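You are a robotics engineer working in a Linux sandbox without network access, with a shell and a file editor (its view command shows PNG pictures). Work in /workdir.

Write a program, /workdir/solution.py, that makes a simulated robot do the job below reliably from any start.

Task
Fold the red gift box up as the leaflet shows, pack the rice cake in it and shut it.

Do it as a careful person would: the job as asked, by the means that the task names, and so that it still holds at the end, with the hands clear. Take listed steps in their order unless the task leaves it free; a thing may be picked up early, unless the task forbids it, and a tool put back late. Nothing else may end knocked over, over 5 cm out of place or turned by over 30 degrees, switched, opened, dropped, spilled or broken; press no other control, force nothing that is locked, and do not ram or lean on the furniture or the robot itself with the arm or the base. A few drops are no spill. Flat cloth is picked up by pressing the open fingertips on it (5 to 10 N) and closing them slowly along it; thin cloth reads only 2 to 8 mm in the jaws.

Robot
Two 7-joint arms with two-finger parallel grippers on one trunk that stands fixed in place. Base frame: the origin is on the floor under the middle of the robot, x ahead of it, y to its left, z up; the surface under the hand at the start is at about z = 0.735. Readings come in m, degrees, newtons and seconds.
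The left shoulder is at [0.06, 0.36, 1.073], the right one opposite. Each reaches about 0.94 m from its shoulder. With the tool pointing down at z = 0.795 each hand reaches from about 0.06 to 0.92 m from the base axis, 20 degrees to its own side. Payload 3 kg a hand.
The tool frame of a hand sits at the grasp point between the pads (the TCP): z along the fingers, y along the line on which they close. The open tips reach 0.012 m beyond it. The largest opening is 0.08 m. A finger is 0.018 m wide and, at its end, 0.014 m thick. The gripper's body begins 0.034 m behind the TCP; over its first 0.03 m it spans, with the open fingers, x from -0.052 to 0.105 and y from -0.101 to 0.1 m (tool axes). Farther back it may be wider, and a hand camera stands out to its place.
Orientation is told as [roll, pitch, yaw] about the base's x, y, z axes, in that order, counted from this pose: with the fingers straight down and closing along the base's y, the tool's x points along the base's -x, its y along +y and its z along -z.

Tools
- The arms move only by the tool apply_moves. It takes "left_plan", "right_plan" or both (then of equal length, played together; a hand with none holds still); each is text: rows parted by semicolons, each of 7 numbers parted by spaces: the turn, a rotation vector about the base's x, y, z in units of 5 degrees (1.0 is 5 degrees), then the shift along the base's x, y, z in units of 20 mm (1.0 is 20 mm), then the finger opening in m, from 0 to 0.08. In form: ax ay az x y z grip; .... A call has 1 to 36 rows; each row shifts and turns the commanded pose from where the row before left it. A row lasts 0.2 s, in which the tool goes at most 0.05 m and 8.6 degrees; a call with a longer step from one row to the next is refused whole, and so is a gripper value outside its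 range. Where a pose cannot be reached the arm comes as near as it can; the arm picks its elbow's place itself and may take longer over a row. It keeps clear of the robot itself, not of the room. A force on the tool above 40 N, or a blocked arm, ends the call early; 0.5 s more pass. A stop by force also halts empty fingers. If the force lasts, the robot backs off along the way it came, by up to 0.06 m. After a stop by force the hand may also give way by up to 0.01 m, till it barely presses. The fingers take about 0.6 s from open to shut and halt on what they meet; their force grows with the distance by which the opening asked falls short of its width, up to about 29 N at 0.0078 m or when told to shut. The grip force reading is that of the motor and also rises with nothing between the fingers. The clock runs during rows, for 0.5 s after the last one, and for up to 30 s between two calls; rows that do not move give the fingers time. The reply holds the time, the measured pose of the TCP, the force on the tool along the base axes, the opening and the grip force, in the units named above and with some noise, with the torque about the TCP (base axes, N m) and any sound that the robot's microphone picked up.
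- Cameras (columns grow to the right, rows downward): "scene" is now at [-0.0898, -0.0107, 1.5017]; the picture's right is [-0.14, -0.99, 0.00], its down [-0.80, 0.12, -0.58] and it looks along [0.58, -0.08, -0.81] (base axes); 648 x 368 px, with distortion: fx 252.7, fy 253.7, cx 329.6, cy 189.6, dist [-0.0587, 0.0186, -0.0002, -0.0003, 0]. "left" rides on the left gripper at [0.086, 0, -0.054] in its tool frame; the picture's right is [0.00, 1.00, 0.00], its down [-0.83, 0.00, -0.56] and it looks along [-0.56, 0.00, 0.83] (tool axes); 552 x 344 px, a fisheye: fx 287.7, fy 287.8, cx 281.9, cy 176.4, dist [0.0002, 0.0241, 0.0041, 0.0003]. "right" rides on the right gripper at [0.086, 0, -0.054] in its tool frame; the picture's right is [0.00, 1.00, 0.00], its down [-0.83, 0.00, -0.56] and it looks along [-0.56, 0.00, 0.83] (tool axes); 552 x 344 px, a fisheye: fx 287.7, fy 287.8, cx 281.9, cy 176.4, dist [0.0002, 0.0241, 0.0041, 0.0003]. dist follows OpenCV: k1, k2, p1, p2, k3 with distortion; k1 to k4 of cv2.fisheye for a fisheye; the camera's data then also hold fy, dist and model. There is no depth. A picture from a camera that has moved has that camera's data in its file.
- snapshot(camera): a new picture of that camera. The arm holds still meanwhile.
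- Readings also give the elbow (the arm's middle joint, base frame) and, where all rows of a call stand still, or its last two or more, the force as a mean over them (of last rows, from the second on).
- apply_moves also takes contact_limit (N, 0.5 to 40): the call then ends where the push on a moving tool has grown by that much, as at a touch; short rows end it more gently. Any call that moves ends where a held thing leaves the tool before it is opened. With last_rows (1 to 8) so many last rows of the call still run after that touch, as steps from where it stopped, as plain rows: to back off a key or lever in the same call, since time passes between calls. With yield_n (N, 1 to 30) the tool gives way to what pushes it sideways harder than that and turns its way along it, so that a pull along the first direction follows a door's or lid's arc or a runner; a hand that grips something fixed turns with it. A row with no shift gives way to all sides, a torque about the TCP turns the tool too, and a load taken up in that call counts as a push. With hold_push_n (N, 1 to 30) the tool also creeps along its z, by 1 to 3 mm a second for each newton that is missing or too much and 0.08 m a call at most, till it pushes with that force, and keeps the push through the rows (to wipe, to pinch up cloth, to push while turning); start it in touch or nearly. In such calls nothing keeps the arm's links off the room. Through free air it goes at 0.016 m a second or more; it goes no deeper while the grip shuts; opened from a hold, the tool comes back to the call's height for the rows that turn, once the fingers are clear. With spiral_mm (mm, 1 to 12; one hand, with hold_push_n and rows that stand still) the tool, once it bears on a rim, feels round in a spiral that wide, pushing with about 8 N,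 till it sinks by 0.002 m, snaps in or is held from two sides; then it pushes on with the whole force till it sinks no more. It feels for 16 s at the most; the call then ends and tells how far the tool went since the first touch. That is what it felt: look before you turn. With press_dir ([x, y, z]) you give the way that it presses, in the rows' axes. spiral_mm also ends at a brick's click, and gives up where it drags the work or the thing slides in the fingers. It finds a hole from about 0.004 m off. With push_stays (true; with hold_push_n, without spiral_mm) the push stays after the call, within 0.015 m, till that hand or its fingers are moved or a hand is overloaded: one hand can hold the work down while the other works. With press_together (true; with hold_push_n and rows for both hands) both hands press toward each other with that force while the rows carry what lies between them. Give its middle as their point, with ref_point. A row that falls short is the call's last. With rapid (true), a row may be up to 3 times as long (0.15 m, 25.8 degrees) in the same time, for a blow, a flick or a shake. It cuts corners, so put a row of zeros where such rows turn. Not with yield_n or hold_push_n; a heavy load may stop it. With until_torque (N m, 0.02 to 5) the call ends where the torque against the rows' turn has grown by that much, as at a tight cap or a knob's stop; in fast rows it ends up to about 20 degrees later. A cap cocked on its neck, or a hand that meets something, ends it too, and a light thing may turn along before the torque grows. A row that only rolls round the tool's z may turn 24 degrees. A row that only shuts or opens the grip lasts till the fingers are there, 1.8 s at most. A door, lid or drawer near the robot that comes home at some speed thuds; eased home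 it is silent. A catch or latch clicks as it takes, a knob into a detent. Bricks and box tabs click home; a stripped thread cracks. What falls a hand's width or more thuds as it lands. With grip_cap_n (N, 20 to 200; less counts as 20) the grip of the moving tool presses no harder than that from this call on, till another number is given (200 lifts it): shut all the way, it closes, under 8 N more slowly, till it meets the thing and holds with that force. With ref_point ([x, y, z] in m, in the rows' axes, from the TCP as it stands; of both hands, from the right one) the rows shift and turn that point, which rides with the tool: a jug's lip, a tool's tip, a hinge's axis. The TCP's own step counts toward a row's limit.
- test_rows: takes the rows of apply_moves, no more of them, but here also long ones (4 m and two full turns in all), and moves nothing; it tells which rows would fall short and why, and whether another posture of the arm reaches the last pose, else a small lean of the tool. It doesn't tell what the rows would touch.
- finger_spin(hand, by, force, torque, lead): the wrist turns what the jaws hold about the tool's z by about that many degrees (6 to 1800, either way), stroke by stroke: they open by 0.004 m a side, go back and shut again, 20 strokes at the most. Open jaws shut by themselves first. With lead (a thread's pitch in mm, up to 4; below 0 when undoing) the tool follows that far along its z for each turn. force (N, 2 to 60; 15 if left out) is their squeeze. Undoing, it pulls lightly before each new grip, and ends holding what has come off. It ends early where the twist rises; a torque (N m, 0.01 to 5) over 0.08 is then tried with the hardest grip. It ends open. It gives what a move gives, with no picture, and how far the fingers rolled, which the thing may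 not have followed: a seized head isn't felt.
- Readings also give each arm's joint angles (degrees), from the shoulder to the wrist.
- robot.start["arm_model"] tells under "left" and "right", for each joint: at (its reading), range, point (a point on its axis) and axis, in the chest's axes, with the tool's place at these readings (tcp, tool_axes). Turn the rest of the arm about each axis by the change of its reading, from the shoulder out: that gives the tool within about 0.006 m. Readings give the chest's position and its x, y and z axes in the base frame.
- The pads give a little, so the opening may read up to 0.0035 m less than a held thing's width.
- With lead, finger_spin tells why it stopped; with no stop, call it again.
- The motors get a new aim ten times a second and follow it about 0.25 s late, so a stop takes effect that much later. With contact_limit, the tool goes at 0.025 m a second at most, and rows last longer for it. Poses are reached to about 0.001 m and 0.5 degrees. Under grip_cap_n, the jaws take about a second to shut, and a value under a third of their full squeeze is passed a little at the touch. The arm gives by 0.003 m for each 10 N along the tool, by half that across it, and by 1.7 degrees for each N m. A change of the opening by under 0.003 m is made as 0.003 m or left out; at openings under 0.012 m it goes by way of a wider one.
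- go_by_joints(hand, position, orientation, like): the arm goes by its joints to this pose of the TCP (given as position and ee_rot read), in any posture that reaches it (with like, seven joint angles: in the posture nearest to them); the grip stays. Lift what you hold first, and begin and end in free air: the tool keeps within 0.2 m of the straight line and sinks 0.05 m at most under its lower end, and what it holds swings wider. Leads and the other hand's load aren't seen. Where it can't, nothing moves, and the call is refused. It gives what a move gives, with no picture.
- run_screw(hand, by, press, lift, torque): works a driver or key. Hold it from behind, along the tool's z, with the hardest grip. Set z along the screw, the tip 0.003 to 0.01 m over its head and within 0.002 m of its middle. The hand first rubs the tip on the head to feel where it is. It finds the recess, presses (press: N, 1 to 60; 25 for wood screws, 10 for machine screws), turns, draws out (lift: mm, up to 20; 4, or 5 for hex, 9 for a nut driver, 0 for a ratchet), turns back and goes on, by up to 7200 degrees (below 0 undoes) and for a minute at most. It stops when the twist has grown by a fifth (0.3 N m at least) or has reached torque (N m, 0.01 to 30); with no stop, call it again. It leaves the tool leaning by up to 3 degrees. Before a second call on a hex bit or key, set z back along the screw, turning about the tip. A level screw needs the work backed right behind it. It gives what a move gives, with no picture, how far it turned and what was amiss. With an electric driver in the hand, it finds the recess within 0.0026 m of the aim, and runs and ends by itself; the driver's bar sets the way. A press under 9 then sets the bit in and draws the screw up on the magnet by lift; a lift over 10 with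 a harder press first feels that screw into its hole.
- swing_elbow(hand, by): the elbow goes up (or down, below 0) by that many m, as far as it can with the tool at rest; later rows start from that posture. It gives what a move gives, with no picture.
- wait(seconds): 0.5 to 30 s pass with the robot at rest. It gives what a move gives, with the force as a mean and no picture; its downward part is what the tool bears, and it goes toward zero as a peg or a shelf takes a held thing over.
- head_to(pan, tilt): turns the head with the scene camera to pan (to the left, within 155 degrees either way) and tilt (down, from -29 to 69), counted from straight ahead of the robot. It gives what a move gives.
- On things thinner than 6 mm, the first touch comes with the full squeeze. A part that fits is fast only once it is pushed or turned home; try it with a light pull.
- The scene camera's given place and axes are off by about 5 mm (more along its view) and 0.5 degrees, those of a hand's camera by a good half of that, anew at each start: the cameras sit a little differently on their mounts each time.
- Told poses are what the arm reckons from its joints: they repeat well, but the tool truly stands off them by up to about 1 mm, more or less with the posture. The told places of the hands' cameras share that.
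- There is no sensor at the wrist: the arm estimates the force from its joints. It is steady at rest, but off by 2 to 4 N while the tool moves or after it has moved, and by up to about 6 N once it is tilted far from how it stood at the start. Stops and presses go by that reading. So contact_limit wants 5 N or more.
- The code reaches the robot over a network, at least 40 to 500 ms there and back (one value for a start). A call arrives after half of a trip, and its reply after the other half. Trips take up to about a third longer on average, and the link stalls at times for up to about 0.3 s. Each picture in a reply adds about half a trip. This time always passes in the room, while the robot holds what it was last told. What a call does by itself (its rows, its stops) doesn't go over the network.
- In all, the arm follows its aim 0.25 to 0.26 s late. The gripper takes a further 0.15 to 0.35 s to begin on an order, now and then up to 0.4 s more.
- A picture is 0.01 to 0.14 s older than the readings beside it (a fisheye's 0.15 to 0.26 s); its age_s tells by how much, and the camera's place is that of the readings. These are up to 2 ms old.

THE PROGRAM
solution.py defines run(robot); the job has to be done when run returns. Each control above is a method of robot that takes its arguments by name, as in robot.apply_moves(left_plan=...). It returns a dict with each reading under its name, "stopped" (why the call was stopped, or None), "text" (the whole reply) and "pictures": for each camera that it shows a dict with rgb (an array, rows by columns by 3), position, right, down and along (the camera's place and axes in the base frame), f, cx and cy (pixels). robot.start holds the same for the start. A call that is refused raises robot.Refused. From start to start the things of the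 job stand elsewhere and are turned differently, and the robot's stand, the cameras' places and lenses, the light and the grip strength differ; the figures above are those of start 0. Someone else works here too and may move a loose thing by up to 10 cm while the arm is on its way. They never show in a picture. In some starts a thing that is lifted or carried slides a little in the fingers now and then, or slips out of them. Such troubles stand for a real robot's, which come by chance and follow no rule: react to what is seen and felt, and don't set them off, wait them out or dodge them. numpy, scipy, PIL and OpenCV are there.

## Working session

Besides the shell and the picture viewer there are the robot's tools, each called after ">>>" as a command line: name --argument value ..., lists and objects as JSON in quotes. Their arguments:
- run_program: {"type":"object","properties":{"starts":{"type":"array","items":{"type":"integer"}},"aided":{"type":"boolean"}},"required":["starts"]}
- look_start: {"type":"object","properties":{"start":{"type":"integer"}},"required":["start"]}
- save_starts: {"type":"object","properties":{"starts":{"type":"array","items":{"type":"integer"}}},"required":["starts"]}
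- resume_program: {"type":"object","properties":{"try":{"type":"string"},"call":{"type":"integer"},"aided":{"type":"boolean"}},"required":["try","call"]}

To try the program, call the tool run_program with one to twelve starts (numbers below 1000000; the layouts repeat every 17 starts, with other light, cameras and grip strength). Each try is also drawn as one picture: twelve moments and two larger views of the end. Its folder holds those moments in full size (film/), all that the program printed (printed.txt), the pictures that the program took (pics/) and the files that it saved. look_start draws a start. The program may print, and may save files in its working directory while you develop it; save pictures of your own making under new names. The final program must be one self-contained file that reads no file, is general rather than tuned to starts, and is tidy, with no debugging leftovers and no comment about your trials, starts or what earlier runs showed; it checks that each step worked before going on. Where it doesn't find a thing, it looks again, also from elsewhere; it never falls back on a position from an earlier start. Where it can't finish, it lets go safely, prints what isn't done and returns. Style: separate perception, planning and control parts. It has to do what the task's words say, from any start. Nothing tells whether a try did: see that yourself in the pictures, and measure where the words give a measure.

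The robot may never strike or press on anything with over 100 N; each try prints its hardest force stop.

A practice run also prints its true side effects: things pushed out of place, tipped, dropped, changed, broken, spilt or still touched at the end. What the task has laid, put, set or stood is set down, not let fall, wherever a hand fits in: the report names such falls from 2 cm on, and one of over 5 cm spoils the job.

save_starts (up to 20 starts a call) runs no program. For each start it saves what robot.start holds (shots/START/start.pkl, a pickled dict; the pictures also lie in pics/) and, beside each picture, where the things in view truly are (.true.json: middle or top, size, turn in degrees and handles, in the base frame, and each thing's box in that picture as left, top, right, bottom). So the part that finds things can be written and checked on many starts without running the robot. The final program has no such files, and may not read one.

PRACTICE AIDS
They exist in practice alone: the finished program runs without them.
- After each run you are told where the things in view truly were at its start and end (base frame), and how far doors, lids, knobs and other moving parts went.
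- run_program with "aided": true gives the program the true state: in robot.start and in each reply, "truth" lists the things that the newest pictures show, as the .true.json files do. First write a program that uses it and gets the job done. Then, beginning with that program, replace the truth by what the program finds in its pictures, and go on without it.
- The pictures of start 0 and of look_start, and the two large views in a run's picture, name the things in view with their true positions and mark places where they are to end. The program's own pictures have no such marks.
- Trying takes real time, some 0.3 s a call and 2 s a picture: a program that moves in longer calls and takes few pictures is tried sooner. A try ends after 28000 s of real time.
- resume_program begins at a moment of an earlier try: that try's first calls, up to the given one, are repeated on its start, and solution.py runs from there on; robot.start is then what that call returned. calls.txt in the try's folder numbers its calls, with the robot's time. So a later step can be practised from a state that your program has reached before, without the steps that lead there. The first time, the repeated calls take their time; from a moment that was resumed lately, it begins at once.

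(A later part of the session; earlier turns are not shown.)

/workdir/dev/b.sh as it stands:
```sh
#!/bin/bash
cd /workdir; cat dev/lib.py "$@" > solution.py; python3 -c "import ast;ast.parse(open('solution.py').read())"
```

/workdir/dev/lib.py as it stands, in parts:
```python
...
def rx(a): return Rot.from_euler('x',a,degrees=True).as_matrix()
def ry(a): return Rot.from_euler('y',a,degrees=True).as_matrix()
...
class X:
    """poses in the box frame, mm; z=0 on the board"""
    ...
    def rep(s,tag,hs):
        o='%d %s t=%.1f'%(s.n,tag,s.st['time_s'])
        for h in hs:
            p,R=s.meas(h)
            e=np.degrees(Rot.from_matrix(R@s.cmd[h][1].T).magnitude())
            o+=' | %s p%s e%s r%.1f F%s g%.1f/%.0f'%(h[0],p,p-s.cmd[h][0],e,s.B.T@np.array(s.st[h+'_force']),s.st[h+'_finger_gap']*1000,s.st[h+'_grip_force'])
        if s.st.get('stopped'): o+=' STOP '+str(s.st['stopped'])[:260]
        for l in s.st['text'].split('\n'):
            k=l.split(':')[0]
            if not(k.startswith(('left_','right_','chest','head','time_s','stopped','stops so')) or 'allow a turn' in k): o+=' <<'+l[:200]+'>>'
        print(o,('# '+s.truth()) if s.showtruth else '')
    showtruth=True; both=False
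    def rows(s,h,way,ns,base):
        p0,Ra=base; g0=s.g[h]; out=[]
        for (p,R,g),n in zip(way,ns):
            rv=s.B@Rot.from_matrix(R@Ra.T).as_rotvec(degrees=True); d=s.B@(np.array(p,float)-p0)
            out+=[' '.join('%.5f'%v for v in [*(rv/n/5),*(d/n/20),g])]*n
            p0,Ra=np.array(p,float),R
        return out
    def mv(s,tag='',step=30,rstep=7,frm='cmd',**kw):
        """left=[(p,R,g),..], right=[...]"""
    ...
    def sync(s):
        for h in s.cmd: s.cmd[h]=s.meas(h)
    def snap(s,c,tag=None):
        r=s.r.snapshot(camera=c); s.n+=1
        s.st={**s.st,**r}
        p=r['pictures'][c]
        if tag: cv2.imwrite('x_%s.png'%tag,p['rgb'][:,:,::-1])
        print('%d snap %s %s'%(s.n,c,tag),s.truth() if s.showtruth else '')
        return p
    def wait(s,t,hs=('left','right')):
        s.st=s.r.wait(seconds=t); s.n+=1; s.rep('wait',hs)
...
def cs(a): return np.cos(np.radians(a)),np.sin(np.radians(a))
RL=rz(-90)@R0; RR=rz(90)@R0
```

>>> run_program --starts '[1]' --aided true

```text
start 1: the program ran to its end; ended at 61 s after 21 calls; force stops 0; side effects: none; picture: runs/012_start1/film.png
truly, at the start (base frame, m): red gift box middle [0.425, -0.085, 0.745], turned -91.0 degrees; rice cake middle [0.563, 0.227, 0.761], turned 50.0 degrees; red gift box inside top [0.429, -0.085, 0.747], turned -91.0 degrees; red gift box right lid wing middle [0.574, -0.195, 0.745], turned to 0.0 degrees (shut 90.0, open 0.0); red gift box right back ear middle [0.499, -0.201, 0.745], turned to 0.0 degrees (shut 90.0, open 0.0); red gift box right wall top middle [0.424, -0.246, 0.745], turned to -0.0 degrees (shut 90.0, open 0.0); red gift box right inner wall middle [0.423, -0.278, 0.745], turned to -0.0 degrees (shut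 90.0, open 0.0); red gift box right outer wall middle [0.424, -0.213, 0.745], turned to 0.0 degrees (shut 90.0, open 0.0); red gift box lid middle [0.576, -0.086, 0.745], turned to -0.0 degrees (shut 90.0, open 0.0); gift box leaflet middle [0.789, -0.089, 0.877], turned -91.0 degrees; red gift box back wall middle [0.501, -0.086, 0.745], turned to -0.0 degrees (shut 90.0, open 0.0); gift box work board middle [0.61, -0.087, 0.739], turned -91.0 degrees; red gift box tuck flap middle [0.646, -0.087, 0.745], turned to -0.0 degrees (shut 90.0, open 0.0); red gift box right front ear middle [0.35, -0.199, 0.745], turned to -0.0 degrees (shut 90.0, open 0.0); red gift box left inner wall middle [0.427, 0.108, 0.745], turned to -0.0 degrees (shut 90.0, open 0.0); red gift box left lid wing middle [0.576, 0.022, 0.745], turned to 0.0 degrees (shut 90.0, open 0.0)
truly, at the end (base frame, m): red gift box middle [0.425, -0.083, 0.745], turned -91.0 degrees; rice cake middle [0.563, 0.227, 0.761], turned 50.0 degrees; red gift box inside top [0.429, -0.083, 0.747], turned -91.0 degrees; red gift box right wall top middle [0.423, -0.244, 0.746], turned to 1.2 degrees (shut 90.0, open 0.0); red gift box left wall top middle [0.427, 0.078, 0.746], turned to 1.1 degrees (shut 90.0, open 0.0); red gift box left outer wall middle [0.427, 0.045, 0.746], turned to 0.1 degrees (shut 90.0, open 0.0); red gift box right outer wall middle [0.423, -0.211, 0.746], turned to 0.7 degrees (shut 90.0, open 0.0); red gift box right inner wall middle [0.423, -0.276, 0.748], turned to 1.3 degrees (shut 90.0, open 0.0); red gift box left inner wall middle [0.428, 0.11, 0.747], turned to 1.2 degrees (shut 90.0, open 0.0); red gift box left front ear middle [0.352, 0.033, 0.745], turned to 0.0 degrees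 (shut 90.0, open 0.0); red gift box left back ear middle [0.501, 0.031, 0.745], turned to 0.0 degrees (shut 90.0, open 0.0); red gift box right front ear middle [0.349, -0.197, 0.745], turned to 0.0 degrees (shut 90.0, open 0.0); red gift box right back ear middle [0.498, -0.199, 0.745], turned to 0.0 degrees (shut 90.0, open 0.0); red gift box left lid wing middle [0.577, 0.023, 0.745], turned to 0.0 degrees (shut 90.0, open 0.0); red gift box right lid wing middle [0.574, -0.193, 0.745], turned to 0.0 degrees (shut 90.0, open 0.0); red gift box front wall middle [0.349, -0.082, 0.745], turned to 0.0 degrees (shut 90.0, open 0.0)
truly, parts that move: red gift box right lid wing turns from 90 (shut) to 0 (open) degrees: 0 at the start, 0 to 0 on the way, 0 at the end; red gift box right back ear turns from 90 (shut) to 0 (open) degrees: 0 at the start, 0 to 0 on the way, 0 at the end; red gift box right wall top turns from 90 (shut) to 0 (open) degrees: -0 at the start, -0 to 1.2 on the way, 1.2 at the end; red gift box right inner wall turns from 90 (shut) to 0 (open) degrees: -0 at the start, -0 to 1.3 on the way, 1.3 at the end; red gift box right outer wall turns from 90 (shut) to 0 (open) degrees: 0 at the start, 0 to 0.7 on the way, 0.7 at the end; red gift box lid turns from 90 (shut) to 0 (open) degrees: -0 at the start, -0 to -0 on the way, -0 at the end; red gift box back wall turns from 90 (shut) to 0 (open) degrees: -0 at the start, -0 to -0 on the way, -0 at the end; red gift box tuck flap turns from 90 (shut) to 0 (open) degrees: -0 at the start, -0 to -0 on the way, -0 at the end
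li=1 lt=1 ri=1 ro=1 rt=1
9 snap left a box[-0.  2.  1.] y-91 t0 li=1 lt=1 ri=1 ro=1 rt=1
10 lift t=14.8 | l p[  0.2 189.6  50.9] e[ 0.2 -0.4  0.9] r0.3 F[-0.3  1.7  2.7] g36.0/0 | r p[   0.5 -189.6   49.8] e[ 0.5  0.4 -0.2] r0.1 F[ 3.2 -1.4  2.5] g36.0/0 # box[-0.  2.  1.] y-91 t0 li=1 lt=1 ri=1 ro=1 rt=1
11 back t=16.8 | l p[  0.  215.2  41.1] e[0.  0.2 1.1] r0.2 F[-1.1  0.3  0.9] g36.0/0 | r p[   0.  -214.6   40. ] e[0.  0.4 0. ] r0.1 F[ 2.1 -1.1  2.2] g36.0/0 # box[-0.  2.  1.] y-91 t0 li=1 lt=1 ri=1 ro=1 rt=1
12 fold t=19.8 | l p[  0.2 159.5  49.5] e[ 0.2 -0.5  1.5] r0.3 F[ 0.4  1.6 -0.5] g36.0/0 | r p[  -0.2 -159.6   48.5] e[-0.2  0.4  0.5] r0.1 F[ 2.1  0.1 -0.2] g36.0/0 # box[-0.  2.  1.] y-91 t0 li=1 lt=1 ri=1 ro=1 rt=1
13 back t=22.1 | l p[ -0.2 199.4  49.7] e[-0.2 -0.6  1.7] r0.2 F[-0.1  0.1  0.5] g36.0/0 | r p[   0.3 -199.6   48.8] e[0.3 0.4 0.8] r0.1 F[0.5 0.3 0.8] g36.0/0 # box[-0.  2.  1.] y-91 t0 li=1 lt=1 ri=1 ro=1 rt=1
14 fold t=25.5 | l p[ -0.3 129.9  49.2] e[-0.3 -0.1  1.2] r0.3 F[-0.2  1.7  1.4] g36.0/0 | r p[   0.6 -129.8   48.5] e[0.6 0.2 0.5] r0.1 F[ 1.8 -1.7  0.5] g36.0/0 # box[-0.  2.  1.] y-91 t0 li=1 lt=1 ri=1 ro=1 rt=1
15 back t=28.2 | l p[  0.3 179.8  49.4] e[ 0.3 -0.2  1.4] r0.3 F[-1.2 -1.4 -0.3] g36.0/0 | r p[   0.6 -179.6   48.4] e[0.6 0.4 0.4] r0.1 F[ 2.3 -0.8  2.2] g36.0/0 # box[-0.  2.  1.] y-91 t0 li=1 lt=1 ri=1 ro=1 rt=1
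16 fold t=31.6 | l p[ -0.  109.9  49.3] e[-0.  -0.1  1.3] r0.3 F[-1.1  1.   0.7] g36.0/0 | r p[   0.1 -109.9   48. ] e[0.1 0.1 0. ] r0.1 F[ 1.9 -2.1  1. ] g36.0/0 # box[-0.  2.  1.] y-91 t0 li=1 lt=1 ri=1 ro=1 rt=1
17 back t=34.2 | l p[  0.4 159.6  49.6] e[ 0.4 -0.4  1.6] r0.3 F[-0.7 -0.8  0.4] g36.0/0 | r p[   0.1 -159.9   48.4] e[0.1 0.1 0.4] r0.1 F[1.1 0.7 2.4] g36.0/0 # box[-0.  2.  1.] y-91 t0 li=1 lt=1 ri=1 ro=1 rt=1
18 fold t=37.5 | l p[-0.2 94.9 49.4] e[-0.2 -0.1  1.4] r0.3 F[-0.9  1.4  1.2] g36.0/0 | r p[  1.3 -94.7  48. ] e[1.3 0.3 0. ] r0.1 F[ 1.6 -1.5  0.4] g36.0/0 # box[-0.  2.  1.] y-91 t0 li=1 lt=1 ri=1 ro=1 rt=1
19 back t=40.3 | l p[  0.1 150.   49.5] e[0.1 0.  1.5] r0.2 F[0.4 0.1 0.7] g36.0/0 | r p[   0.4 -149.7   48.6] e[0.4 0.3 0.6] r0.1 F[0.1 0.  0.6] g36.0/0 # box[-0.  2.  1.] y-91 t0 li=1 lt=1 ri=1 ro=1 rt=1
20 wait t=61.0 | l p[  0.1 149.8  49.5] e[ 0.1 -0.2  1.5] r0.2 F[0.2 0.3 0.7] g36.0/0 | r p[   0.4 -149.5   48.6] e[0.4 0.5 0.6] r0.1 F[0.4 0.  0.4] g36.0/0 # box[-0.  2.  1.] y-91 t0 li=1 lt=1 ri=1 ro=1 rt=1
21 snap scene scene box[-0.  2.  1.] y-91 t0 li=1 lt=1 ri=1 ro=1 rt=1
```

```bash
cd /workdir; sed -n 4,8p runs/012_start1/printed.txt
```

```text
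4 a t=5.9 | l p[ -0.  236.   20.8] e[-0.   0.   0.8] r0.2 F[-0.7  0.7  0.7] g36.0/0 | r p[  -0.1 -235.2   19.5] e[-0.1  0.8 -0.5] r0.1 F[-0.7 -1.9  3.1] g36.0/0 # box[0. 0. 1.] y-91 t0
5 a t=7.1 | l p[  0.4 235.9  13.1] e[ 0.4 -0.1  0.9] r0.2 F[0.2 1.2 1.6] g36.0/0 | r p[   0.3 -235.2   12. ] e[ 0.3  0.8 -0.2] r0.1 F[ 0.7 -1.4  2.4] g36.0/0 # box[0. 0. 1.] y-91 t0
6 push t=8.6 | l p[  1.  230.   13.2] e[1. 1. 1.] r0.4 F[-2.   3.5  2.6] g36.0/0 | r p[  -0.2 -229.5   12.2] e[-0.2 -0.5 -0. ] r0.1 F[ 1.3 -5.3  3.3] g36.0/1 # box[0. 0. 1.] y-91 t0
7 lift t=10.2 | l p[  0.2 226.1  25.1] e[ 0.2 -0.4  1.1] r0.4 F[-0.3 -0.   0.2] g36.0/0 | r p[   0.1 -225.8   23.8] e[ 0.1  0.7 -0.2] r0.1 F[ 2.7 -2.8  1.5] g36.0/0 # box[-0.  2.  1.] y-91 t0 li=1 lt=1 ri=1 ro=1 rt=1
8 lift t=12.3 | l p[  0.2 216.6  42.9] e[ 0.2 -0.4  0.9] r0.2 F[-1.   1.1  0.1] g36.0/0 | r p[   0.1 -216.7   42.1] e[0.1 0.3 0.1] r0.1 F[1.8 1.6 1.3] g36.0/0 # box[-0.  2.  1.] y-91 t0 li=1 lt=1 ri=1 ro=1 rt=1
```

```bash
cd /workdir; cat > dev/e11.py <<'E'
def run(robot):
    x=X(robot,(0.425,-0.085),-1)
    x.g={'left':0,'right':0}
    b=[t for t in x.st['truth'] if t['name']=='red gift box'][0]
    x.O[:2]=b['centre'][:2]; x.sync()
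    v=-28
    def F(u,z,a,g): R=ry(-a)@RR; return (at(R,(0,g/2,12),(u,v,z)),R,g)
    Rl=rx(-15)@RL
    x.mv('a',left=[((150,75,60),Rl,40),((150,75,25),)],right=[F(-110,60,24,80),F(-110,10,24,80)])
    x.mv('pressL',left=((150,75,12.5),),right=F(-110,-3,24,80),step=3)
    x.mv('push',right=[F(-104,-3,24,80),F(-101,-1,26,80),F(-98,3,30,80)],step=2)
    x.snap('right','a')
    x.mv('under',right=[F(-90,8,33,80),F(-80,9,30,80)],step=3)
    x.snap('right','b')
    x.mv('level',right=[F(-80,7,10,80),F(-80,4,0,80)],step=3,rstep=4)
    x.snap('right','c')
    x.mv('close',right=[F(-72,4,0,60),F(-72,4,0,60),F(-64,4,0,40),F(-64,4,0,40)],step=3)
    x.snap('right','d')
    x.mv('close',right=[F(-64,16,0,25),F(-64,16,0,25),F(-60,16,0,15),F(-60,16,0,15)],step=3)
    def W(th,g,r=17):
        R=ry(th-90)@RR; c,s=cs(th); return (at(R,(0,0,12),(-46.5-r*c,v,1.4+r*s)),R,g)
    x.mv('pinch',right=[W(90,0)]*4,step=3)
    x.snap('right','e')
    x.mv('open',right=[W(90,60)]*4)
    x.mv('pinch',right=[W(90,0)]*6)
    x.mv('leftaway',left=((150,150,120),))
    x.mv('over',right=[W(100,0),W(110,0),W(120,0)],rstep=4)
    x.mv('back',right=[W(110,0),W(100,0)],rstep=4)
    x.mv('open',right=[W(100,60)]*4)
    x.wait(10);x.wait(30)
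    x.snap('scene','scene')
E
dev/b.sh dev/e11.py
```

```text
(no output)
```

>>> resume_program --try "runs/010_start1" --call 7 --aided true

```text
start 1: the program ran to its end; ended at 85 s after 22 calls; force stops 0; side effects: gift box front is still touched; picture: runs/013_start1/film.png
truly, at the start (base frame, m): red gift box middle [0.425, -0.085, 0.745], turned -91.0 degrees; rice cake middle [0.563, 0.227, 0.761], turned 50.0 degrees; red gift box inside top [0.429, -0.085, 0.747], turned -91.0 degrees; red gift box right lid wing middle [0.574, -0.195, 0.745], turned to 0.0 degrees (shut 90.0, open 0.0); red gift box right back ear middle [0.499, -0.201, 0.745], turned to 0.0 degrees (shut 90.0, open 0.0); red gift box right wall top middle [0.424, -0.246, 0.745], turned to -0.0 degrees (shut 90.0, open 0.0); red gift box right inner wall middle [0.423, -0.278, 0.745], turned to -0.0 degrees (shut 90.0, open 0.0); red gift box right outer wall middle [0.424, -0.213, 0.745], turned to 0.0 degrees (shut 90.0, open 0.0); red gift box lid middle [0.576, -0.086, 0.745], turned to -0.0 degrees (shut 90.0, open 0.0); gift box leaflet middle [0.789, -0.089, 0.877], turned -91.0 degrees; red gift box back wall middle [0.501, -0.086, 0.745], turned to -0.0 degrees (shut 90.0, open 0.0); gift box work board middle [0.61, -0.087, 0.739], turned -91.0 degrees; red gift box tuck flap middle [0.646, -0.087, 0.745], turned to -0.0 degrees (shut 90.0, open 0.0); red gift box right front ear middle [0.35, -0.199, 0.745], turned to -0.0 degrees (shut 90.0, open 0.0); red gift box left inner wall middle [0.427, 0.108, 0.745], turned to -0.0 degrees (shut 90.0, open 0.0); red gift box left lid wing middle [0.576, 0.022, 0.745], turned to 0.0 degrees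 (shut 90.0, open 0.0)
truly, at the end (base frame, m): red gift box middle [0.391, -0.098, 0.751], turned -88.0 degrees; rice cake middle [0.563, 0.228, 0.761], turned 50.0 degrees; red gift box inside top [0.395, -0.098, 0.753], turned -88.0 degrees; red gift box front wall middle [0.319, -0.101, 0.769], turned to 26.3 degrees (shut 90.0, open 0.0); red gift box right front ear middle [0.325, -0.216, 0.768], turned to 0.5 degrees (shut 90.0, open 0.0); red gift box left front ear middle [0.317, 0.014, 0.768], turned to 0.0 degrees (shut 90.0, open 0.0); red gift box left lid wing middle [0.537, 0.015, 0.747], turned to 0.2 degrees (shut 90.0, open 0.0); red gift box right outer wall middle [0.396, -0.226, 0.752], turned to 0.3 degrees (shut 90.0, open 0.0); red gift box back wall middle [0.467, -0.096, 0.748], turned to 1.7 degrees (shut 90.0, open 0.0); red gift box left back ear middle [0.461, 0.019, 0.748], turned to 0.1 degrees (shut 90.0, open 0.0); red gift box left outer wall middle [0.387, 0.029, 0.751], turned to -0.1 degrees (shut 90.0, open 0.0); red gift box right wall top middle [0.397, -0.259, 0.752], turned to 0.1 degrees (shut 90.0, open 0.0); red gift box right back ear middle [0.47, -0.211, 0.748], turned to 1.4 degrees (shut 90.0, open 0.0); red gift box left wall top middle [0.386, 0.062, 0.751], turned to -0.0 degrees (shut 90.0, open 0.0); red gift box right inner wall middle [0.398, -0.291, 0.752], turned to 0.0 degrees (shut 90.0, open 0.0); red gift box left inner wall middle [0.384, 0.094, 0.751], turned to 0.0 degrees (shut 90.0, open 0.0)
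truly, parts that move: red gift box right lid wing turns from 90 (shut) to 0 (open) degrees: 0 at the start, 0 to 0 on the way, 0 at the end; red gift box right back ear turns from 90 (shut) to 0 (open) degrees: 0 at the start, 0 to 2.8 on the way, 1.4 at the end; red gift box right wall top turns from 90 (shut) to 0 (open) degrees: -0 at the start, -0 to 0.1 on the way, 0.1 at the end; red gift box right inner wall turns from 90 (shut) to 0 (open) degrees: -0 at the start, -0 to -0 on the way, 0 at the end; red gift box right outer wall turns from 90 (shut) to 0 (open) degrees: 0 at the start, 0 to 3.1 on the way, 0.3 at the end; red gift box lid turns from 90 (shut) to 0 (open) degrees: -0 at the start, -0 to 4.1 on the way, 0.8 at the end; red gift box back wall turns from 90 (shut) to 0 (open) degrees: -0 at the start, -0 to 5.2 on the way, 1.7 at the end; red gift box tuck flap turns from 90 (shut) to 0 (open) degrees: -0 at the start, -0 to -0 on the way, 0 at the end
 y-90 t2
4 snap right a B=1 Lid=1 box[4.  0.1 4. ] y-90 t2
5 under t=20.8 | r p[-50.7 -27.5  39. ] e[ 0.6  0.5 -0.4] r0.2 F[ 0.5 -0.1  0.7] g79.9/0 # B=3 F=0 Lid=4 box[12.1 -6.8 12. ] y-86 t7
6 snap right b B=3 F=0 Lid=4 box[12.1 -6.8 12. ] y-86 t7
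7 level t=23.7 | r p[-41.  -27.3  17.3] e[-1.   0.7  1.3] r0.9 F[-3.1 -1.9  6.3] g79.4/0 # B=3 F=17 box[11.1 -7.8  4. ] y-86 t3 lo=1 ro=1
8 snap right c B=3 F=17 box[11.1 -7.8  4. ] y-86 t3 lo=1 ro=1
9 close t=25.4 | r p[-43.5 -27.7  16.2] e[0.5 0.3 0.2] r0.6 F[ 1.2 -1.4  2.9] g41.3/4 # B=1 F=34 box[13.2 -9.8  2. ] y-85 t1
10 snap right d B=1 F=34 box[13.2 -9.8  2. ] y-85 t1
11 close t=28.6 | r p[-51.3 -27.   27.6] e[ 1.2  1.  -0.4] r1.4 F[4.2 1.1 2.8] g22.6/39 # B=4 F=38 Lid=1 box[11.2 -9.8  6. ] y-86 t4
12 pinch t=30.4 | r p[-48.9 -27.5  29.8] e[-2.4  0.5 -0.6] r1.3 F[-4.3 -1.5  4.3] g22.3/39 # B=5 F=37 Lid=1 box[ 13.2 -10.8   7. ] y-86 t6
13 snap right e B=5 F=37 Lid=1 box[ 13.2 -10.8   7. ] y-86 t6
14 open t=33.3 | r p[-49.8 -27.5  30.1] e[-3.3  0.5 -0.3] r2.4 F[ 1.3 -2.6  1.1] g60.5/0 # B=3 F=19 Lid=3 box[ 13.2 -10.8  10. ] y-86 t6
15 pinch t=36.0 | r p[-49.8 -26.7  30.9] e[-3.3  1.3  0.5] r3.3 F[-0.7  2.   3.6] g20.4/41 # B=4 F=39 Lid=1 box[ 12.2 -10.8   7. ] y-86 t5
16 leftaway t=37.6 | l p[150.9 150.6 120.9] e[0.9 0.6 0.9] r0.2 F[ 0.  -0.1  0.4] g40.1/0 # B=4 F=40 Lid=1 box[ 13.2 -11.8   7. ] y-87 t5 rbe=1 ro=0
17 over t=39.1 | r p[-42.6 -27.8  28.6] e[-10.6   0.2   2.1] r21.0 F[ 0.2 -0.9  4. ] g19.9/41 <<right hand out of reach, approached as far as the arm can: row 4 (row 4: joint 5, 6 at its end (1 is at the shoulder); short by 0.003 m and 4.0 degrees)>> # F=55 box[ 17.3 -14.7   7. ] y-89 t3 rbe=3 ro=3
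18 back t=40.9 | r p[-51.5 -28.2  32.1] e[-10.1  -0.2   2.1] r20.6 F[ 2.6 -1.3  1.1] g19.7/42 # B=2 F=32 Lid=1 box[ 15.2 -13.7  13. ] y-88 t5 rbe=1 rfe=0 ro=1
19 open t=43.0 | r p[-51.6 -28.1  32.1] e[-10.2  -0.1   2.1] r20.6 F[ 2.3 -1.1  0.7] g59.8/0 # B=2 F=26 box[  6.2 -13.9   7. ] y-88 t3 rbe=1 rfe=0
20 wait t=53.6 | l p[150.7 150.  120.6] e[ 0.7 -0.   0.6] r0.2 F[0.3 0.5 1.5] g40.1/0 | r p[-51.6 -28.1  32.1] e[-10.2  -0.1   2.1] r20.6 F[ 2.6 -1.3  0.8] g59.8/0 # B=2 F=26 box[  6.2 -13.9   7. ] y-88 t3 rbe=1 rfe=0
21 wait t=84.2 | l p[150.7 150.  120.6] e[ 0.7 -0.   0.6] r0.2 F[0.2 0.6 1.4] g40.1/0 | r p[-51.6 -28.1  32.1] e[-10.2  -0.1   2.1] r20.6 F[ 2.4 -1.3  0.6] g59.8/0 # B=2 F=26 box[  6.2 -13.9   7. ] y-88 t3 rbe=1 rfe=0
22 snap scene scene B=2 F=26 box[  6.2 -13.9   7. ] y-88 t3 rbe=1 rfe=0
```

```bash
cd /workdir
cat > dev/kin.py <<'E'
import numpy as np, pickle
from scipy.spatial.transform import Rotation as Rot
D=pickle.load(open('/workdir/shots/1/start.pkl','rb'))
CH=np.array(D['chest position'])
class Arm:
    def __init__(s,h):
        m=D['arm_model'][h]; s.h=h
        s.at=np.radians(m['at']); s.rng=np.radians(m['range']); s.pt=np.array(m['point'])+CH
        s.ax=np.array(m['axis']); s.ax/=np.linalg.norm(s.ax,axis=1)[:,None]
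        s.tcp=np.array(m['tcp'])+CH; s.Rt=np.array(m['tool_axes']).T
    def fk(s,q):
        R=np.eye(3);t=np.zeros(3);P=[];A=[]
        for i in range(7):
            P.append(R@s.pt[i]+t);A.append(R@s.ax[i])
            a=s.ax[i];d=q[i]-s.at[i];K=np.array([[0,-a[2],a[1]],[a[2],0,-a[0]],[-a[1],a[0],0]])
            Ri=np.eye(3)+np.sin(d)*K+(1-np.cos(d))*K@K
            t=R@(s.pt[i]-Ri@s.pt[i])+t;R=R@Ri
        return R@s.tcp+t,R@s.Rt,np.array(P),np.array(A)
    def ik(s,p,R,q,it=60):
        q=q.copy()
        for _ in range(it):
            pp,RR,P,A=s.fk(q)
            e=np.r_[p-pp,0.3*Rot.from_matrix(R@RR.T).as_rotvec()]
            if np.linalg.norm(e)<1e-5: break
            J=np.vstack([np.cross(A,pp-P).T,0.3*A.T])
            dq=J.T@np.linalg.solve(J@J.T+1e-5*np.eye(6),e)
            q=np.clip(q+dq*min(1,0.2/np.abs(dq).max()),s.rng[:,0],s.rng[:,1])
        return q,np.linalg.norm(e)
if __name__=='__main__':
    np.set_printoptions(precision=0,suppress=True,linewidth=200)
    R0=np.diag([-1.,1,-1]);a=Arm('right')
    ry=lambda d:Rot.from_euler('y',d,degrees=True).as_matrix()
    rz=lambda d:Rot.from_euler('z',d,degrees=True).as_matrix()
    for p in [(0.33,-0.11,0.76),(0.27,-0.25,0.76),(0.42,-0.2,0.76)]:
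        q,_=a.ik(np.array(p),rz(90)@R0,a.at)
        print(p)
        for t in range(0,61,15):
            q,e=a.ik(np.array(p),ry(-t)@rz(90)@R0,q);print('  ',t,np.degrees(q),round(e,4))
E
python3 dev/kin.py
python3 - <<'E'
s=open('dev/lib.py').read()
s=s.replace("        o='%d %s t=%.1f'","        open('log.jsonl','a').write(json.dumps({'n':s.n,'tag':tag,**{k:v for k,v in s.st.items() if k not in('pictures','arm_model')}},default=lambda a:a.tolist())+'\\n')\n        o='%d %s t=%.1f'")
s=s.replace("s.st[h+'_grip_force'])\n","s.st[h+'_grip_force'])\n            if s.joints: o+=' q%s'%np.round(s.st[h+'_joint angles']).astype(int)\n").replace("both=False","both=False; joints=False")
open('dev/lib.py','w').write(s)
E
```

```text
(0.33, -0.11, 0.76)
   0 [ 35.  19.   4. 158. -19.   3. -33.] 0.0
   15 [ 85.  27. -38. 162. -19. -14. -20.] 0.0
   30 [108.  42. -47. 165.  -2. -27. -15.] 0.0
   45 [124.  58. -45. 165.  15. -30.  -8.] 0.0
   60 [141.  75. -41. 162.  33. -22.  -1.] 0.0
(0.27, -0.25, 0.76)
   0 [ 26.  13.   2. 174.   3. -12. -64.] 0.0659
   15 [ 43.  26.  -3. 174.  13. -33. -60.] 0.0597
   30 [ 82.  45. -22. 174.  14. -33. -31.] 0.102
   45 [131.  73. -31. 174.  12. -33.  19.] 0.0693
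   60 [145.  76. -14. 174.  46. -33.  16.] 0.0315
(0.42, -0.2, 0.76)
   0 [ 18.  20.   3. 154. -11.   6. -57.] 0.0
   15 [ 51.  26. -25. 160. -12. -17. -49.] 0.0
   30 [ 69.  39. -33. 162.   1. -33. -46.] 0.0345
   45 [ 94.  61. -45. 164.   6. -33. -20.] 0.1239
   60 [124.  95. -48. 164.   6. -33.  21.] 0.0937
```

```bash
cd /workdir; cat > dev/e12.py <<'E'
def run(robot):
    x=X(robot); x.joints=True
    x.mv('a',left=((0,240,200),RL,36),right=((0,-240,200),RR,36))
    x.snap('right');x.snap('left')
    x.mv('a',left=((0,236,20),))
    x.mv('a',left=((0,236,12.2),),step=3)
    x.mv('slide',left=((0,150,12.2),),step=5)
    b=[t for t in x.st['truth'] if t['name']=='red gift box'][0]
    x.O[:2]=b['centre'][:2]; x.sync()
    def F(v,z,a): R=rx(a)@RR; return (at(R,(-8.5,0,12),(0,v,z)),R,36)
    Rl=rx(-15)@RL
    x.mv('a',left=[((0,236,50),),((0,60,50),Rl,50),((0,60,25),)],right=[F(-228,100,20),F(-228,50,20),F(-228,10,20)])
    x.mv('press',left=((0,60,9),),right=F(-228,-3,20),step=3)
    x.mv('scoop',right=[F(-221,-3,20),F(-217,-1,22),F(-210,6,26)],step=2)
    x.joints=False
    x.mv('scoop',right=[F(-200,20,26),F(-180,45,20)],step=4)
    x.snap('left','a')
    for p,b in [((-155,65,10),[(-195,25,15)]),((-125,75,5),[(-175,45,10)]),((-95,80,0),[(-160,60,0)]),((-65,78,0),[(-150,70,0)]),((-60,62,0),[(-65,80,0),(-140,70,0)])]:
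        x.mv('push',right=[F(*q) for q in b[::-1]]+[F(*p)],step=6)
        x.snap('left','p%d'%x.n)
        x.mv('back',right=[F(*q) for q in b],step=6)
    x.wait(20)
    x.snap('scene','scene')
E
dev/b.sh dev/e12.py
```

```text
(no output)
```

>>> run_program --starts '[16]' --aided true

```text
start 16: the program ran to its end; ended at 79 s after 28 calls; force stops 1, the hardest at 40 N; side effects: gift box is still touched; picture: runs/014_start16/film.png
truly, at the start (base frame, m): red gift box middle [0.476, -0.072, 0.745], turned -87.0 degrees; rice cake middle [0.621, 0.244, 0.761], turned -33.0 degrees; red gift box inside top [0.48, -0.071, 0.747], turned -87.0 degrees; red gift box right wall top middle [0.484, -0.232, 0.745], turned to -0.0 degrees (shut 90.0, open 0.0); red gift box right inner wall middle [0.485, -0.264, 0.745], turned to -0.0 degrees (shut 90.0, open 0.0); red gift box right outer wall middle [0.482, -0.199, 0.745], turned to -0.0 degrees (shut 90.0, open 0.0); red gift box right front ear middle [0.407, -0.19, 0.745], turned to -0.0 degrees (shut 90.0, open 0.0); red gift box right back ear middle [0.556, -0.183, 0.745], turned to 0.0 degrees (shut 90.0, open 0.0); red gift box left inner wall middle [0.467, 0.121, 0.745], turned to -0.0 degrees (shut 90.0, open 0.0); red gift box right lid wing middle [0.631, -0.173, 0.745], turned to 0.0 degrees (shut 90.0, open 0.0); red gift box front wall middle [0.4, -0.075, 0.745], turned to 0.0 degrees (shut 90.0, open 0.0); red gift box back wall middle [0.552, -0.068, 0.745], turned to -0.0 degrees (shut 90.0, open 0.0); red gift box left wall top middle [0.469, 0.089, 0.745], turned to -0.0 degrees (shut 90.0, open 0.0); red gift box left back ear middle [0.545, 0.047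, 0.745], turned to 0.0 degrees (shut 90.0, open 0.0); red gift box left outer wall middle [0.47, 0.056, 0.745], turned to -0.0 degrees (shut 90.0, open 0.0); red gift box lid middle [0.626, -0.064, 0.745], turned to -0.0 degrees (shut 90.0, open 0.0)
truly, at the end (base frame, m): red gift box middle [0.49, -0.146, 0.745], turned -85.0 degrees; rice cake middle [0.621, 0.244, 0.761], turned -33.0 degrees; red gift box inside top [0.494, -0.146, 0.747], turned -85.0 degrees; red gift box left outer wall middle [0.479, -0.019, 0.745], turned to 0.0 degrees (shut 90.0, open 0.0); red gift box right wall top middle [0.503, -0.306, 0.746], turned to 0.8 degrees (shut 90.0, open 0.0); red gift box right outer wall middle [0.5, -0.274, 0.746], turned to 0.4 degrees (shut 90.0, open 0.0); red gift box right inner wall middle [0.506, -0.338, 0.747], turned to 0.5 degrees (shut 90.0, open 0.0); red gift box front wall middle [0.414, -0.152, 0.746], turned to 0.0 degrees (shut 90.0, open 0.0); red gift box back wall middle [0.566, -0.14, 0.745], turned to -0.0 degrees (shut 90.0, open 0.0); red gift box left back ear middle [0.555, -0.025, 0.745], turned to 0.0 degrees (shut 90.0, open 0.0); red gift box left front ear middle [0.406, -0.038, 0.746], turned to 0.0 degrees (shut 90.0, open 0.0); red gift box left wall top middle [0.477, 0.014, 0.746], turned to -0.0 degrees (shut 90.0, open 0.0); red gift box right front ear middle [0.425, -0.267, 0.746], turned to 0.0 degrees (shut 90.0, open 0.0); red gift box right back ear middle [0.574, -0.255, 0.746], turned to 0.0 degrees (shut 90.0, open 0.0); red gift box left inner wall middle [0.474, 0.046, 0.745], turned to -0.0 degrees (shut 90.0, open 0.0); red gift box left lid wing middle [0.631, -0.026, 0.746], turned to 0.0 degrees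 (shut 90.0, open 0.0)
truly, parts that move: red gift box right wall top turns from 90 (shut) to 0 (open) degrees: -0 at the start, -0 to 0.8 on the way, 0.8 at the end; red gift box right inner wall turns from 90 (shut) to 0 (open) degrees: -0 at the start, -0 to 0.5 on the way, 0.5 at the end; red gift box right outer wall turns from 90 (shut) to 0 (open) degrees: -0 at the start, -0 to 0.5 on the way, 0.4 at the end; red gift box right front ear turns from 90 (shut) to 0 (open) degrees: -0 at the start, -0 to -0 on the way, 0 at the end; red gift box right back ear turns from 90 (shut) to 0 (open) degrees: 0 at the start, 0 to 0 on the way, 0 at the end; red gift box left inner wall turns from 90 (shut) to 0 (open) degrees: -0 at the start, -0 to -0 on the way, -0 at the end; red gift box right lid wing turns from 90 (shut) to 0 (open) degrees: 0 at the start, 0 to 0 on the way, 0 at the end; red gift box front wall turns from 90 (shut) to 0 (open) degrees: 0 at the start, 0 to 0 on the way, 0 at the end
1  6.5 19.9] g49.9/0 q[ 30  41  16 117   1  13 -47] | r p[  -0.8 -240.1    6.3] e[-0.8  0.   0.9] r0.2 F[0.4 1.4 4.6] g36.3/0 q[   4   27   -9  138   55   30 -149] # box[0. 0. 1.] y-85 t0
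9 scoop t=19.1 | r p[   0.1 -230.2   13.2] e[ 0.1 -7.3  0.1] r1.4 F[-0.9  1.6  0.7] g36.3/0 q[   4   26   -9  138   57   35 -152] STOP stopped in row 12 (left hand): the force on the tool passed its limit at 40 N (the readings are from after the stop); the commanded pose is now the measured one # box[1.4 7.9 1. ] y-85 t0 ri=0 ro=0 rt=1
10 scoop t=22.7 | r p[  -0.4 -192.7   53.3] e[-0.4 -0.7 -0.1] r0.4 F[-0.2  0.4  1.2] g36.3/0 # box[1.4 7.9 1. ] y-85 t0 ri=0 ro=0 rt=1
11 snap left a box[1.4 7.9 1. ] y-85 t0 ri=0 ro=0 rt=1
12 push t=26.2 | r p[   0.4 -165.6   75.2] e[ 0.4 -0.2 -0.1] r0.4 F[0.8 0.2 1. ] g36.3/0 # box[1.4 7.9 1. ] y-85 t0 ri=0 ro=0 rt=1
13 snap left p12 box[1.4 7.9 1. ] y-85 t0 ri=0 ro=0 rt=1
14 back t=29.0 | r p[   0.6 -206.3   34.2] e[ 0.6  0.  -0.2] r0.3 F[0.2 0.3 0.6] g36.3/0 # box[1.4 7.9 1. ] y-85 t0 ri=0 ro=0 rt=1
15 push t=32.6 | r p[  -0.4 -134.7   86.1] e[-0.4 -0.1 -0.1] r0.4 F[0.8 0.6 0.7] g36.3/0 # box[2.4 6.9 1. ] y-85 t0 ri=0 rt=1
16 snap left p15 box[2.4 6.9 1. ] y-85 t0 ri=0 rt=1
17 back t=35.3 | r p[  -0.1 -185.6   55.4] e[-0.1 -0.2  0.1] r0.4 F[-0.4  2.9  2.9] g36.3/0 # box[2.4 6.9 1. ] y-85 t0 ri=0 rt=1
18 push t=39.1 | r p[   0.2 -103.6   92.2] e[ 0.2 -0.1  0.2] r0.4 F[1.2 0.9 0.6] g36.3/0 # box[2.4 6.9 1. ] y-85 t0 ri=0 rt=1
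19 snap left p18 box[2.4 6.9 1. ] y-85 t0 ri=0 rt=1
20 back t=42.2 | r p[  -0.2 -168.6   72.4] e[-0.2 -0.1  0.4] r0.4 F[-0.7  2.6  0.4] g36.3/0 # box[2.4 6.9 1. ] y-85 t0 ri=0 rt=1
21 push t=46.4 | r p[  0.6 -73.5  89.2] e[ 0.6 -0.  -0.8] r0.4 F[ 0.5 -0.1  0. ] g36.3/0 # box[2.4 6.9 1. ] y-85 t0 ri=0 rt=1
22 snap left p21 box[2.4 6.9 1. ] y-85 t0 ri=0 rt=1
23 back t=50.2 | r p[  -0.4 -159.2   81.9] e[-0.4 -0.7 -0.1] r0.4 F[1.4 1.5 1.4] g36.3/0 # box[2.4 6.9 1. ] y-85 t0 ri=0 rt=1
24 push t=54.6 | r p[ -0.3 -68.4  74.5] e[-0.3  0.1  0.5] r0.4 F[1.3 0.7 2.7] g36.3/0 # box[2.4 6.9 1. ] y-85 t0 ri=0 rt=1
25 snap left p24 box[2.4 6.9 1. ] y-85 t0 ri=0 rt=1
26 back t=58.7 | r p[  -0.4 -149.5   81.8] e[-0.4 -1.  -0.2] r0.4 F[0.3 0.7 0.7] g36.3/0 # box[2.4 6.9 1. ] y-85 t0 ri=0 rt=1
27 wait t=79.3 | l p[ 0.8 61.3 17.4] e[0.8 1.3 8.4] r0.5 F[0.9 0.9 2.1] g49.9/0 | r p[  -0.2 -149.2   81.9] e[-0.2 -0.7 -0.1] r0.4 F[0.2 0.8 0.9] g36.3/0 # box[2.4 6.9 1. ] y-85 t0 ri=0 rt=1
28 snap scene scene box[2.4 6.9 1. ] y-85 t0 ri=0 rt=1
```

```bash
cd /workdir; cat > dev/e13.py <<'E'
def run(robot):
    x=X(robot,(0.476,-0.072),5); x.g={'left':0.036,'right':0.036}
    b=[t for t in x.st['truth'] if t['name']=='red gift box'][0]
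    x.O[:2]=b['centre'][:2]; x.sync()
    def F(v,z,a): R=rx(a)@RR; return (at(R,(-8.5,0,12),(0,v,z)),R,36)
    def P(v,z,a): R=rx(a)@R0; return (at(R,(0,-40,12),(-24,v,z)),R,80)
    Rl=rx(-15)@RL
    x.mv('a',left=[((0,236,50),),((0,70,50),Rl,50),((0,70,25),)],right=[P(-228,100,24),P(-228,50,24),P(-228,10,24)])
    x.mv('press',left=((0,70,11),),right=P(-228,-3,24),step=3)
    x.both=True
    x.mv('scoop',right=[P(-220,-3,24),P(-217,-1,26),P(-214,3,30)],step=2)
    x.both=False
    x.mv('scoop',right=[P(-206,10,33),P(-196,28,30)],step=4)
    x.mv('scoop',right=[P(-182,50,25),P(-160,72,20)],step=4)
    x.snap('left','a')
    x.mv('back',right=[P(-182,50,25),P(-200,20,25),P(-235,15,25),P(-260,60,10),F(-245,60,20),F(-240,12,20),F(-215,12,20)],step=12)
    for p,b in [((-155,65,10),[(-195,25,15)]),((-125,75,5),[(-175,45,10)]),((-95,80,0),[(-160,60,0)]),((-65,78,0),[(-150,70,0)]),((-60,62,0),[(-65,80,0),(-140,70,0)])]:
        x.mv('push',right=[F(*q) for q in b[::-1]]+[F(*p)],step=6)
        x.snap('left','p%d'%x.n)
        x.mv('back',right=[F(*q) for q in b],step=6)
    x.wait(20)
    x.snap('scene','scene')
E
dev/b.sh dev/e13.py
```

```text
(no output)
```

>>> resume_program --try "runs/014_start16" --call 6 --aided true

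```text
start 16: the program ran to its end; ended at 90 s after 24 calls; force stops 0; side effects: gift box is still touched; gift box right inner is still touched; picture: runs/015_start16/film.png
truly, at the start (base frame, m): red gift box middle [0.476, -0.072, 0.745], turned -87.0 degrees; rice cake middle [0.621, 0.244, 0.761], turned -33.0 degrees; red gift box inside top [0.48, -0.071, 0.747], turned -87.0 degrees; red gift box right wall top middle [0.484, -0.232, 0.745], turned to -0.0 degrees (shut 90.0, open 0.0); red gift box right inner wall middle [0.485, -0.264, 0.745], turned to -0.0 degrees (shut 90.0, open 0.0); red gift box right outer wall middle [0.482, -0.199, 0.745], turned to -0.0 degrees (shut 90.0, open 0.0); red gift box right front ear middle [0.407, -0.19, 0.745], turned to -0.0 degrees (shut 90.0, open 0.0); red gift box right back ear middle [0.556, -0.183, 0.745], turned to 0.0 degrees (shut 90.0, open 0.0); red gift box left inner wall middle [0.467, 0.121, 0.745], turned to -0.0 degrees (shut 90.0, open 0.0); red gift box right lid wing middle [0.631, -0.173, 0.745], turned to 0.0 degrees (shut 90.0, open 0.0); red gift box front wall middle [0.4, -0.075, 0.745], turned to 0.0 degrees (shut 90.0, open 0.0); red gift box back wall middle [0.552, -0.068, 0.745], turned to -0.0 degrees (shut 90.0, open 0.0); red gift box left wall top middle [0.469, 0.089, 0.745], turned to -0.0 degrees (shut 90.0, open 0.0); red gift box left back ear middle [0.545, 0.047, 0.745], turned to 0.0 degrees (shut 90.0, open 0.0); red gift box left outer wall middle [0.47, 0.056, 0.745], turned to -0.0 degrees (shut 90.0, open 0.0); red gift box lid middle [0.626, -0.064, 0.745], turned to -0.0 degrees (shut 90.0, open 0.0)
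truly, at the end (base frame, m): red gift box middle [0.489, -0.152, 0.745], turned -85.0 degrees; rice cake middle [0.621, 0.244, 0.761], turned -34.0 degrees; red gift box inside top [0.493, -0.152, 0.747], turned -85.0 degrees; red gift box right inner wall middle [0.5, -0.276, 0.836], turned to 2.0 degrees (shut 90.0, open 0.0); red gift box right wall top middle [0.5, -0.269, 0.805], turned to 5.4 degrees (shut 90.0, open 0.0); red gift box left outer wall middle [0.478, -0.024, 0.746], turned to 0.0 degrees (shut 90.0, open 0.0); red gift box right outer wall middle [0.499, -0.259, 0.774], turned to 71.3 degrees (shut 90.0, open 0.0); red gift box left back ear middle [0.553, -0.031, 0.745], turned to 0.0 degrees (shut 90.0, open 0.0); red gift box left front ear middle [0.405, -0.044, 0.746], turned to 0.0 degrees (shut 90.0, open 0.0); red gift box left wall top middle [0.475, 0.008, 0.746], turned to -0.0 degrees (shut 90.0, open 0.0); red gift box back wall middle [0.565, -0.145, 0.745], turned to 0.0 degrees (shut 90.0, open 0.0); red gift box front wall middle [0.414, -0.159, 0.745], turned to 0.0 degrees (shut 90.0, open 0.0); red gift box right front ear middle [0.425, -0.273, 0.746], turned to 0.0 degrees (shut 90.0, open 0.0); red gift box right back ear middle [0.573, -0.26, 0.745], turned to 0.0 degrees (shut 90.0, open 0.0); red gift box left inner wall middle [0.472, 0.04, 0.746], turned to -0.0 degrees (shut 90.0, open 0.0); red gift box left lid wing middle [0.629, -0.031, 0.745], turned to 0.0 degrees (shut 90.0, open 0.0)
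truly, parts that move: red gift box right wall top turns from 90 (shut) to 0 (open) degrees: -0 at the start, -0 to 19.8 on the way, 5.4 at the end; red gift box right inner wall turns from 90 (shut) to 0 (open) degrees: -0 at the start, -0 to 13.1 on the way, 2 at the end; red gift box right outer wall turns from 90 (shut) to 0 (open) degrees: -0 at the start, -0 to 120.1 on the way, 71.3 at the end; red gift box right front ear turns from 90 (shut) to 0 (open) degrees: -0 at the start, -0 to -0 on the way, 0 at the end; red gift box right back ear turns from 90 (shut) to 0 (open) degrees: 0 at the start, 0 to 0 on the way, 0 at the end; red gift box left inner wall turns from 90 (shut) to 0 (open) degrees: -0 at the start, -0 to -0 on the way, -0 at the end; red gift box right lid wing turns from 90 (shut) to 0 (open) degrees: 0 at the start, 0 to 0 on the way, 0 at the end; red gift box front wall turns from 90 (shut) to 0 (open) degrees: 0 at the start, 0 to 0 on the way, 0 at the end
 6.2] r0.1 F[-2.   5.9 13.6] g49.9/0 | r p[ -24.5 -189.2   34.8] e[-0.5 -3.8  1.4] r0.5 F[ 0.9 -6.1  1.1] g80.0/0 # box[0.1 1.  1. ] y-85 t0 ro=3
4 scoop t=22.6 | r p[ -24.5 -167.5   58.5] e[-0.5 -0.1  0.1] r0.1 F[ 0.5 -1.   1.1] g80.0/0 # box[1.2 1.9 1. ] y-85 t0 ri=7 ro=15 rt=8
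5 scoop t=26.1 | r p[ -24.8 -127.    98. ] e[-0.8 -0.5  1. ] r0.2 F[ 1.4 -0.5 -1.7] g80.0/0 # box[1.2 1.9 1. ] y-85 t0 ri=7 ro=46 rt=8
6 snap left a box[1.2 1.9 1. ] y-85 t0 ri=7 ro=46 rt=8
7 back t=33.7 | r p[  -0.8 -227.9   20.9] e[-0.8 -0.8  0.5] r0.2 F[ 2.  -1.   1.6] g35.5/0 # box[1.2 1.9 1. ] y-85 t0 ri=1 ro=19 rt=1
8 push t=37.3 | r p[  -1.2 -166.    75.9] e[-1.2 -0.6  0.6] r0.2 F[-0.8 -0.8  0.5] g35.5/0 # box[1.2 1.9 1. ] y-85 t0 ri=7 ro=52 rt=8
9 snap left p8 box[1.2 1.9 1. ] y-85 t0 ri=7 ro=52 rt=8
10 back t=40.0 | r p[  -1.  -207.4   35. ] e[-1.  -1.1  0.6] r0.5 F[0.8 0.9 1.5] g35.5/0 # box[1.2 1.9 1. ] y-85 t0 ri=2 ro=28 rt=2
11 push t=43.6 | r p[  -0.1 -134.9   87.2] e[-0.1 -0.4  1. ] r0.2 F[ 0.6 -1.6  0.7] g35.5/0 # box[1.2 1.9 1. ] y-85 t0 ri=8 ro=66 rt=13
12 snap left p11 box[1.2 1.9 1. ] y-85 t0 ri=8 ro=66 rt=13
13 back t=46.3 | r p[  -1.1 -186.8   56.7] e[-1.1 -1.4  1.4] r0.2 F[ 1.8 -0.4  3.2] g35.5/0 # box[1.2 1.9 1. ] y-85 t0 ri=8 ro=36 rt=13
14 push t=50.1 | r p[  -1.9 -104.    93.3] e[-1.9 -0.5  1.3] r0.2 F[ 1.1 -0.8  1.6] g35.5/0 # box[1.2 1.9 1. ] y-85 t0 ri=3 ro=90 rt=8
15 snap left p14 box[1.2 1.9 1. ] y-85 t0 ri=3 ro=90 rt=8
16 back t=53.3 | r p[  -0.5 -169.9   73.4] e[-0.5 -1.4  1.4] r0.0 F[-0.3  1.   2.7] g35.5/0 # box[1.2 1.9 1. ] y-85 t0 ri=13 ro=46 rt=20
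17 push t=57.5 | r p[ -1.2 -75.1  90.2] e[-1.2 -1.6  0.2] r0.2 F[ 1.9 -0.1  0.8] g35.5/0 # box[1.1 0.9 1. ] y-85 t0 ri=2 ro=111 rt=5
18 snap left p17 box[1.1 0.9 1. ] y-85 t0 ri=2 ro=112 rt=5
19 back t=61.2 | r p[  -0.7 -159.6   83. ] e[-0.7 -1.1  1. ] r0.1 F[-1.   2.4  1.3] g35.5/0 # box[1.1 0.9 1. ] y-85 t0 ri=2 ro=66 rt=5
20 push t=65.6 | r p[ -0.6 -70.6  75.4] e[-0.6 -2.1  1.4] r0.2 F[0.  1.6 1.7] g35.5/0 # box[1.1 0.9 1. ] y-85 t0 ri=2 ro=120 rt=6
21 snap left p20 box[1.1 0.9 1. ] y-85 t0 ri=2 ro=120 rt=6
22 back t=69.7 | r p[  -0.6 -149.5   82.3] e[-0.6 -1.   0.3] r0.1 F[0.8 1.  1.3] g35.5/0 # box[1.1 0.9 1. ] y-85 t0 ri=2 ro=71 rt=5
23 wait t=90.3 | l p[ 1.3 69.9 17.3] e[ 1.3 -0.1  6.3] r0.2 F[ 0.9  3.  12.8] g49.9/0 | r p[  -0.7 -149.5   82.5] e[-0.7 -1.   0.5] r0.2 F[0.7 1.3 1.5] g35.5/0 # box[1.1 0.9 1. ] y-85 t0 ri=2 ro=71 rt=5
24 snap scene scene box[1.1 0.9 1. ] y-85 t0 ri=2 ro=71 rt=5
```

```bash
cd /workdir; cat > dev/e14.py <<'E'
def run(robot):
    x=X(robot,(0.489,-0.152),5); x.g={'left':0.05,'right':0.036}
    x.cmd['left']=(np.array([1,70,12.]),x.cmd['left'][1])
    def F(v,z,a): R=rx(a)@RR; return (at(R,(-8.5,0,12),(0,v,z)),R,36)
    x.mv('away',right=[F(-230,70,10)],step=10)
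    x.wait(20,['right'])
    x.mv('push',right=[F(-150,60,10),F(-100,62,0),F(-60,60,0)],step=8)
    x.wait(30,['right'])
    x.mv('away',right=[F(-100,62,0),F(-230,70,10)],step=10)
    x.mv('la',left=[((0,70,30),),((0,130,30),rx(-15)@RL),((0,130,12),)],step=5)
    for p in [(-50,45,0),(-45,28,0),(-45,14,0)]:
        x.mv('push',right=[F(-150,60,10),F(-100,62,0),F(-60,60,0),F(*p)],step=10)
        x.mv('away',right=[F(-60,60,0),F(-100,62,0),F(-230,70,10)],step=12)
    x.snap('scene','scene')
E
dev/b.sh dev/e14.py
```

```text
(no output)
```

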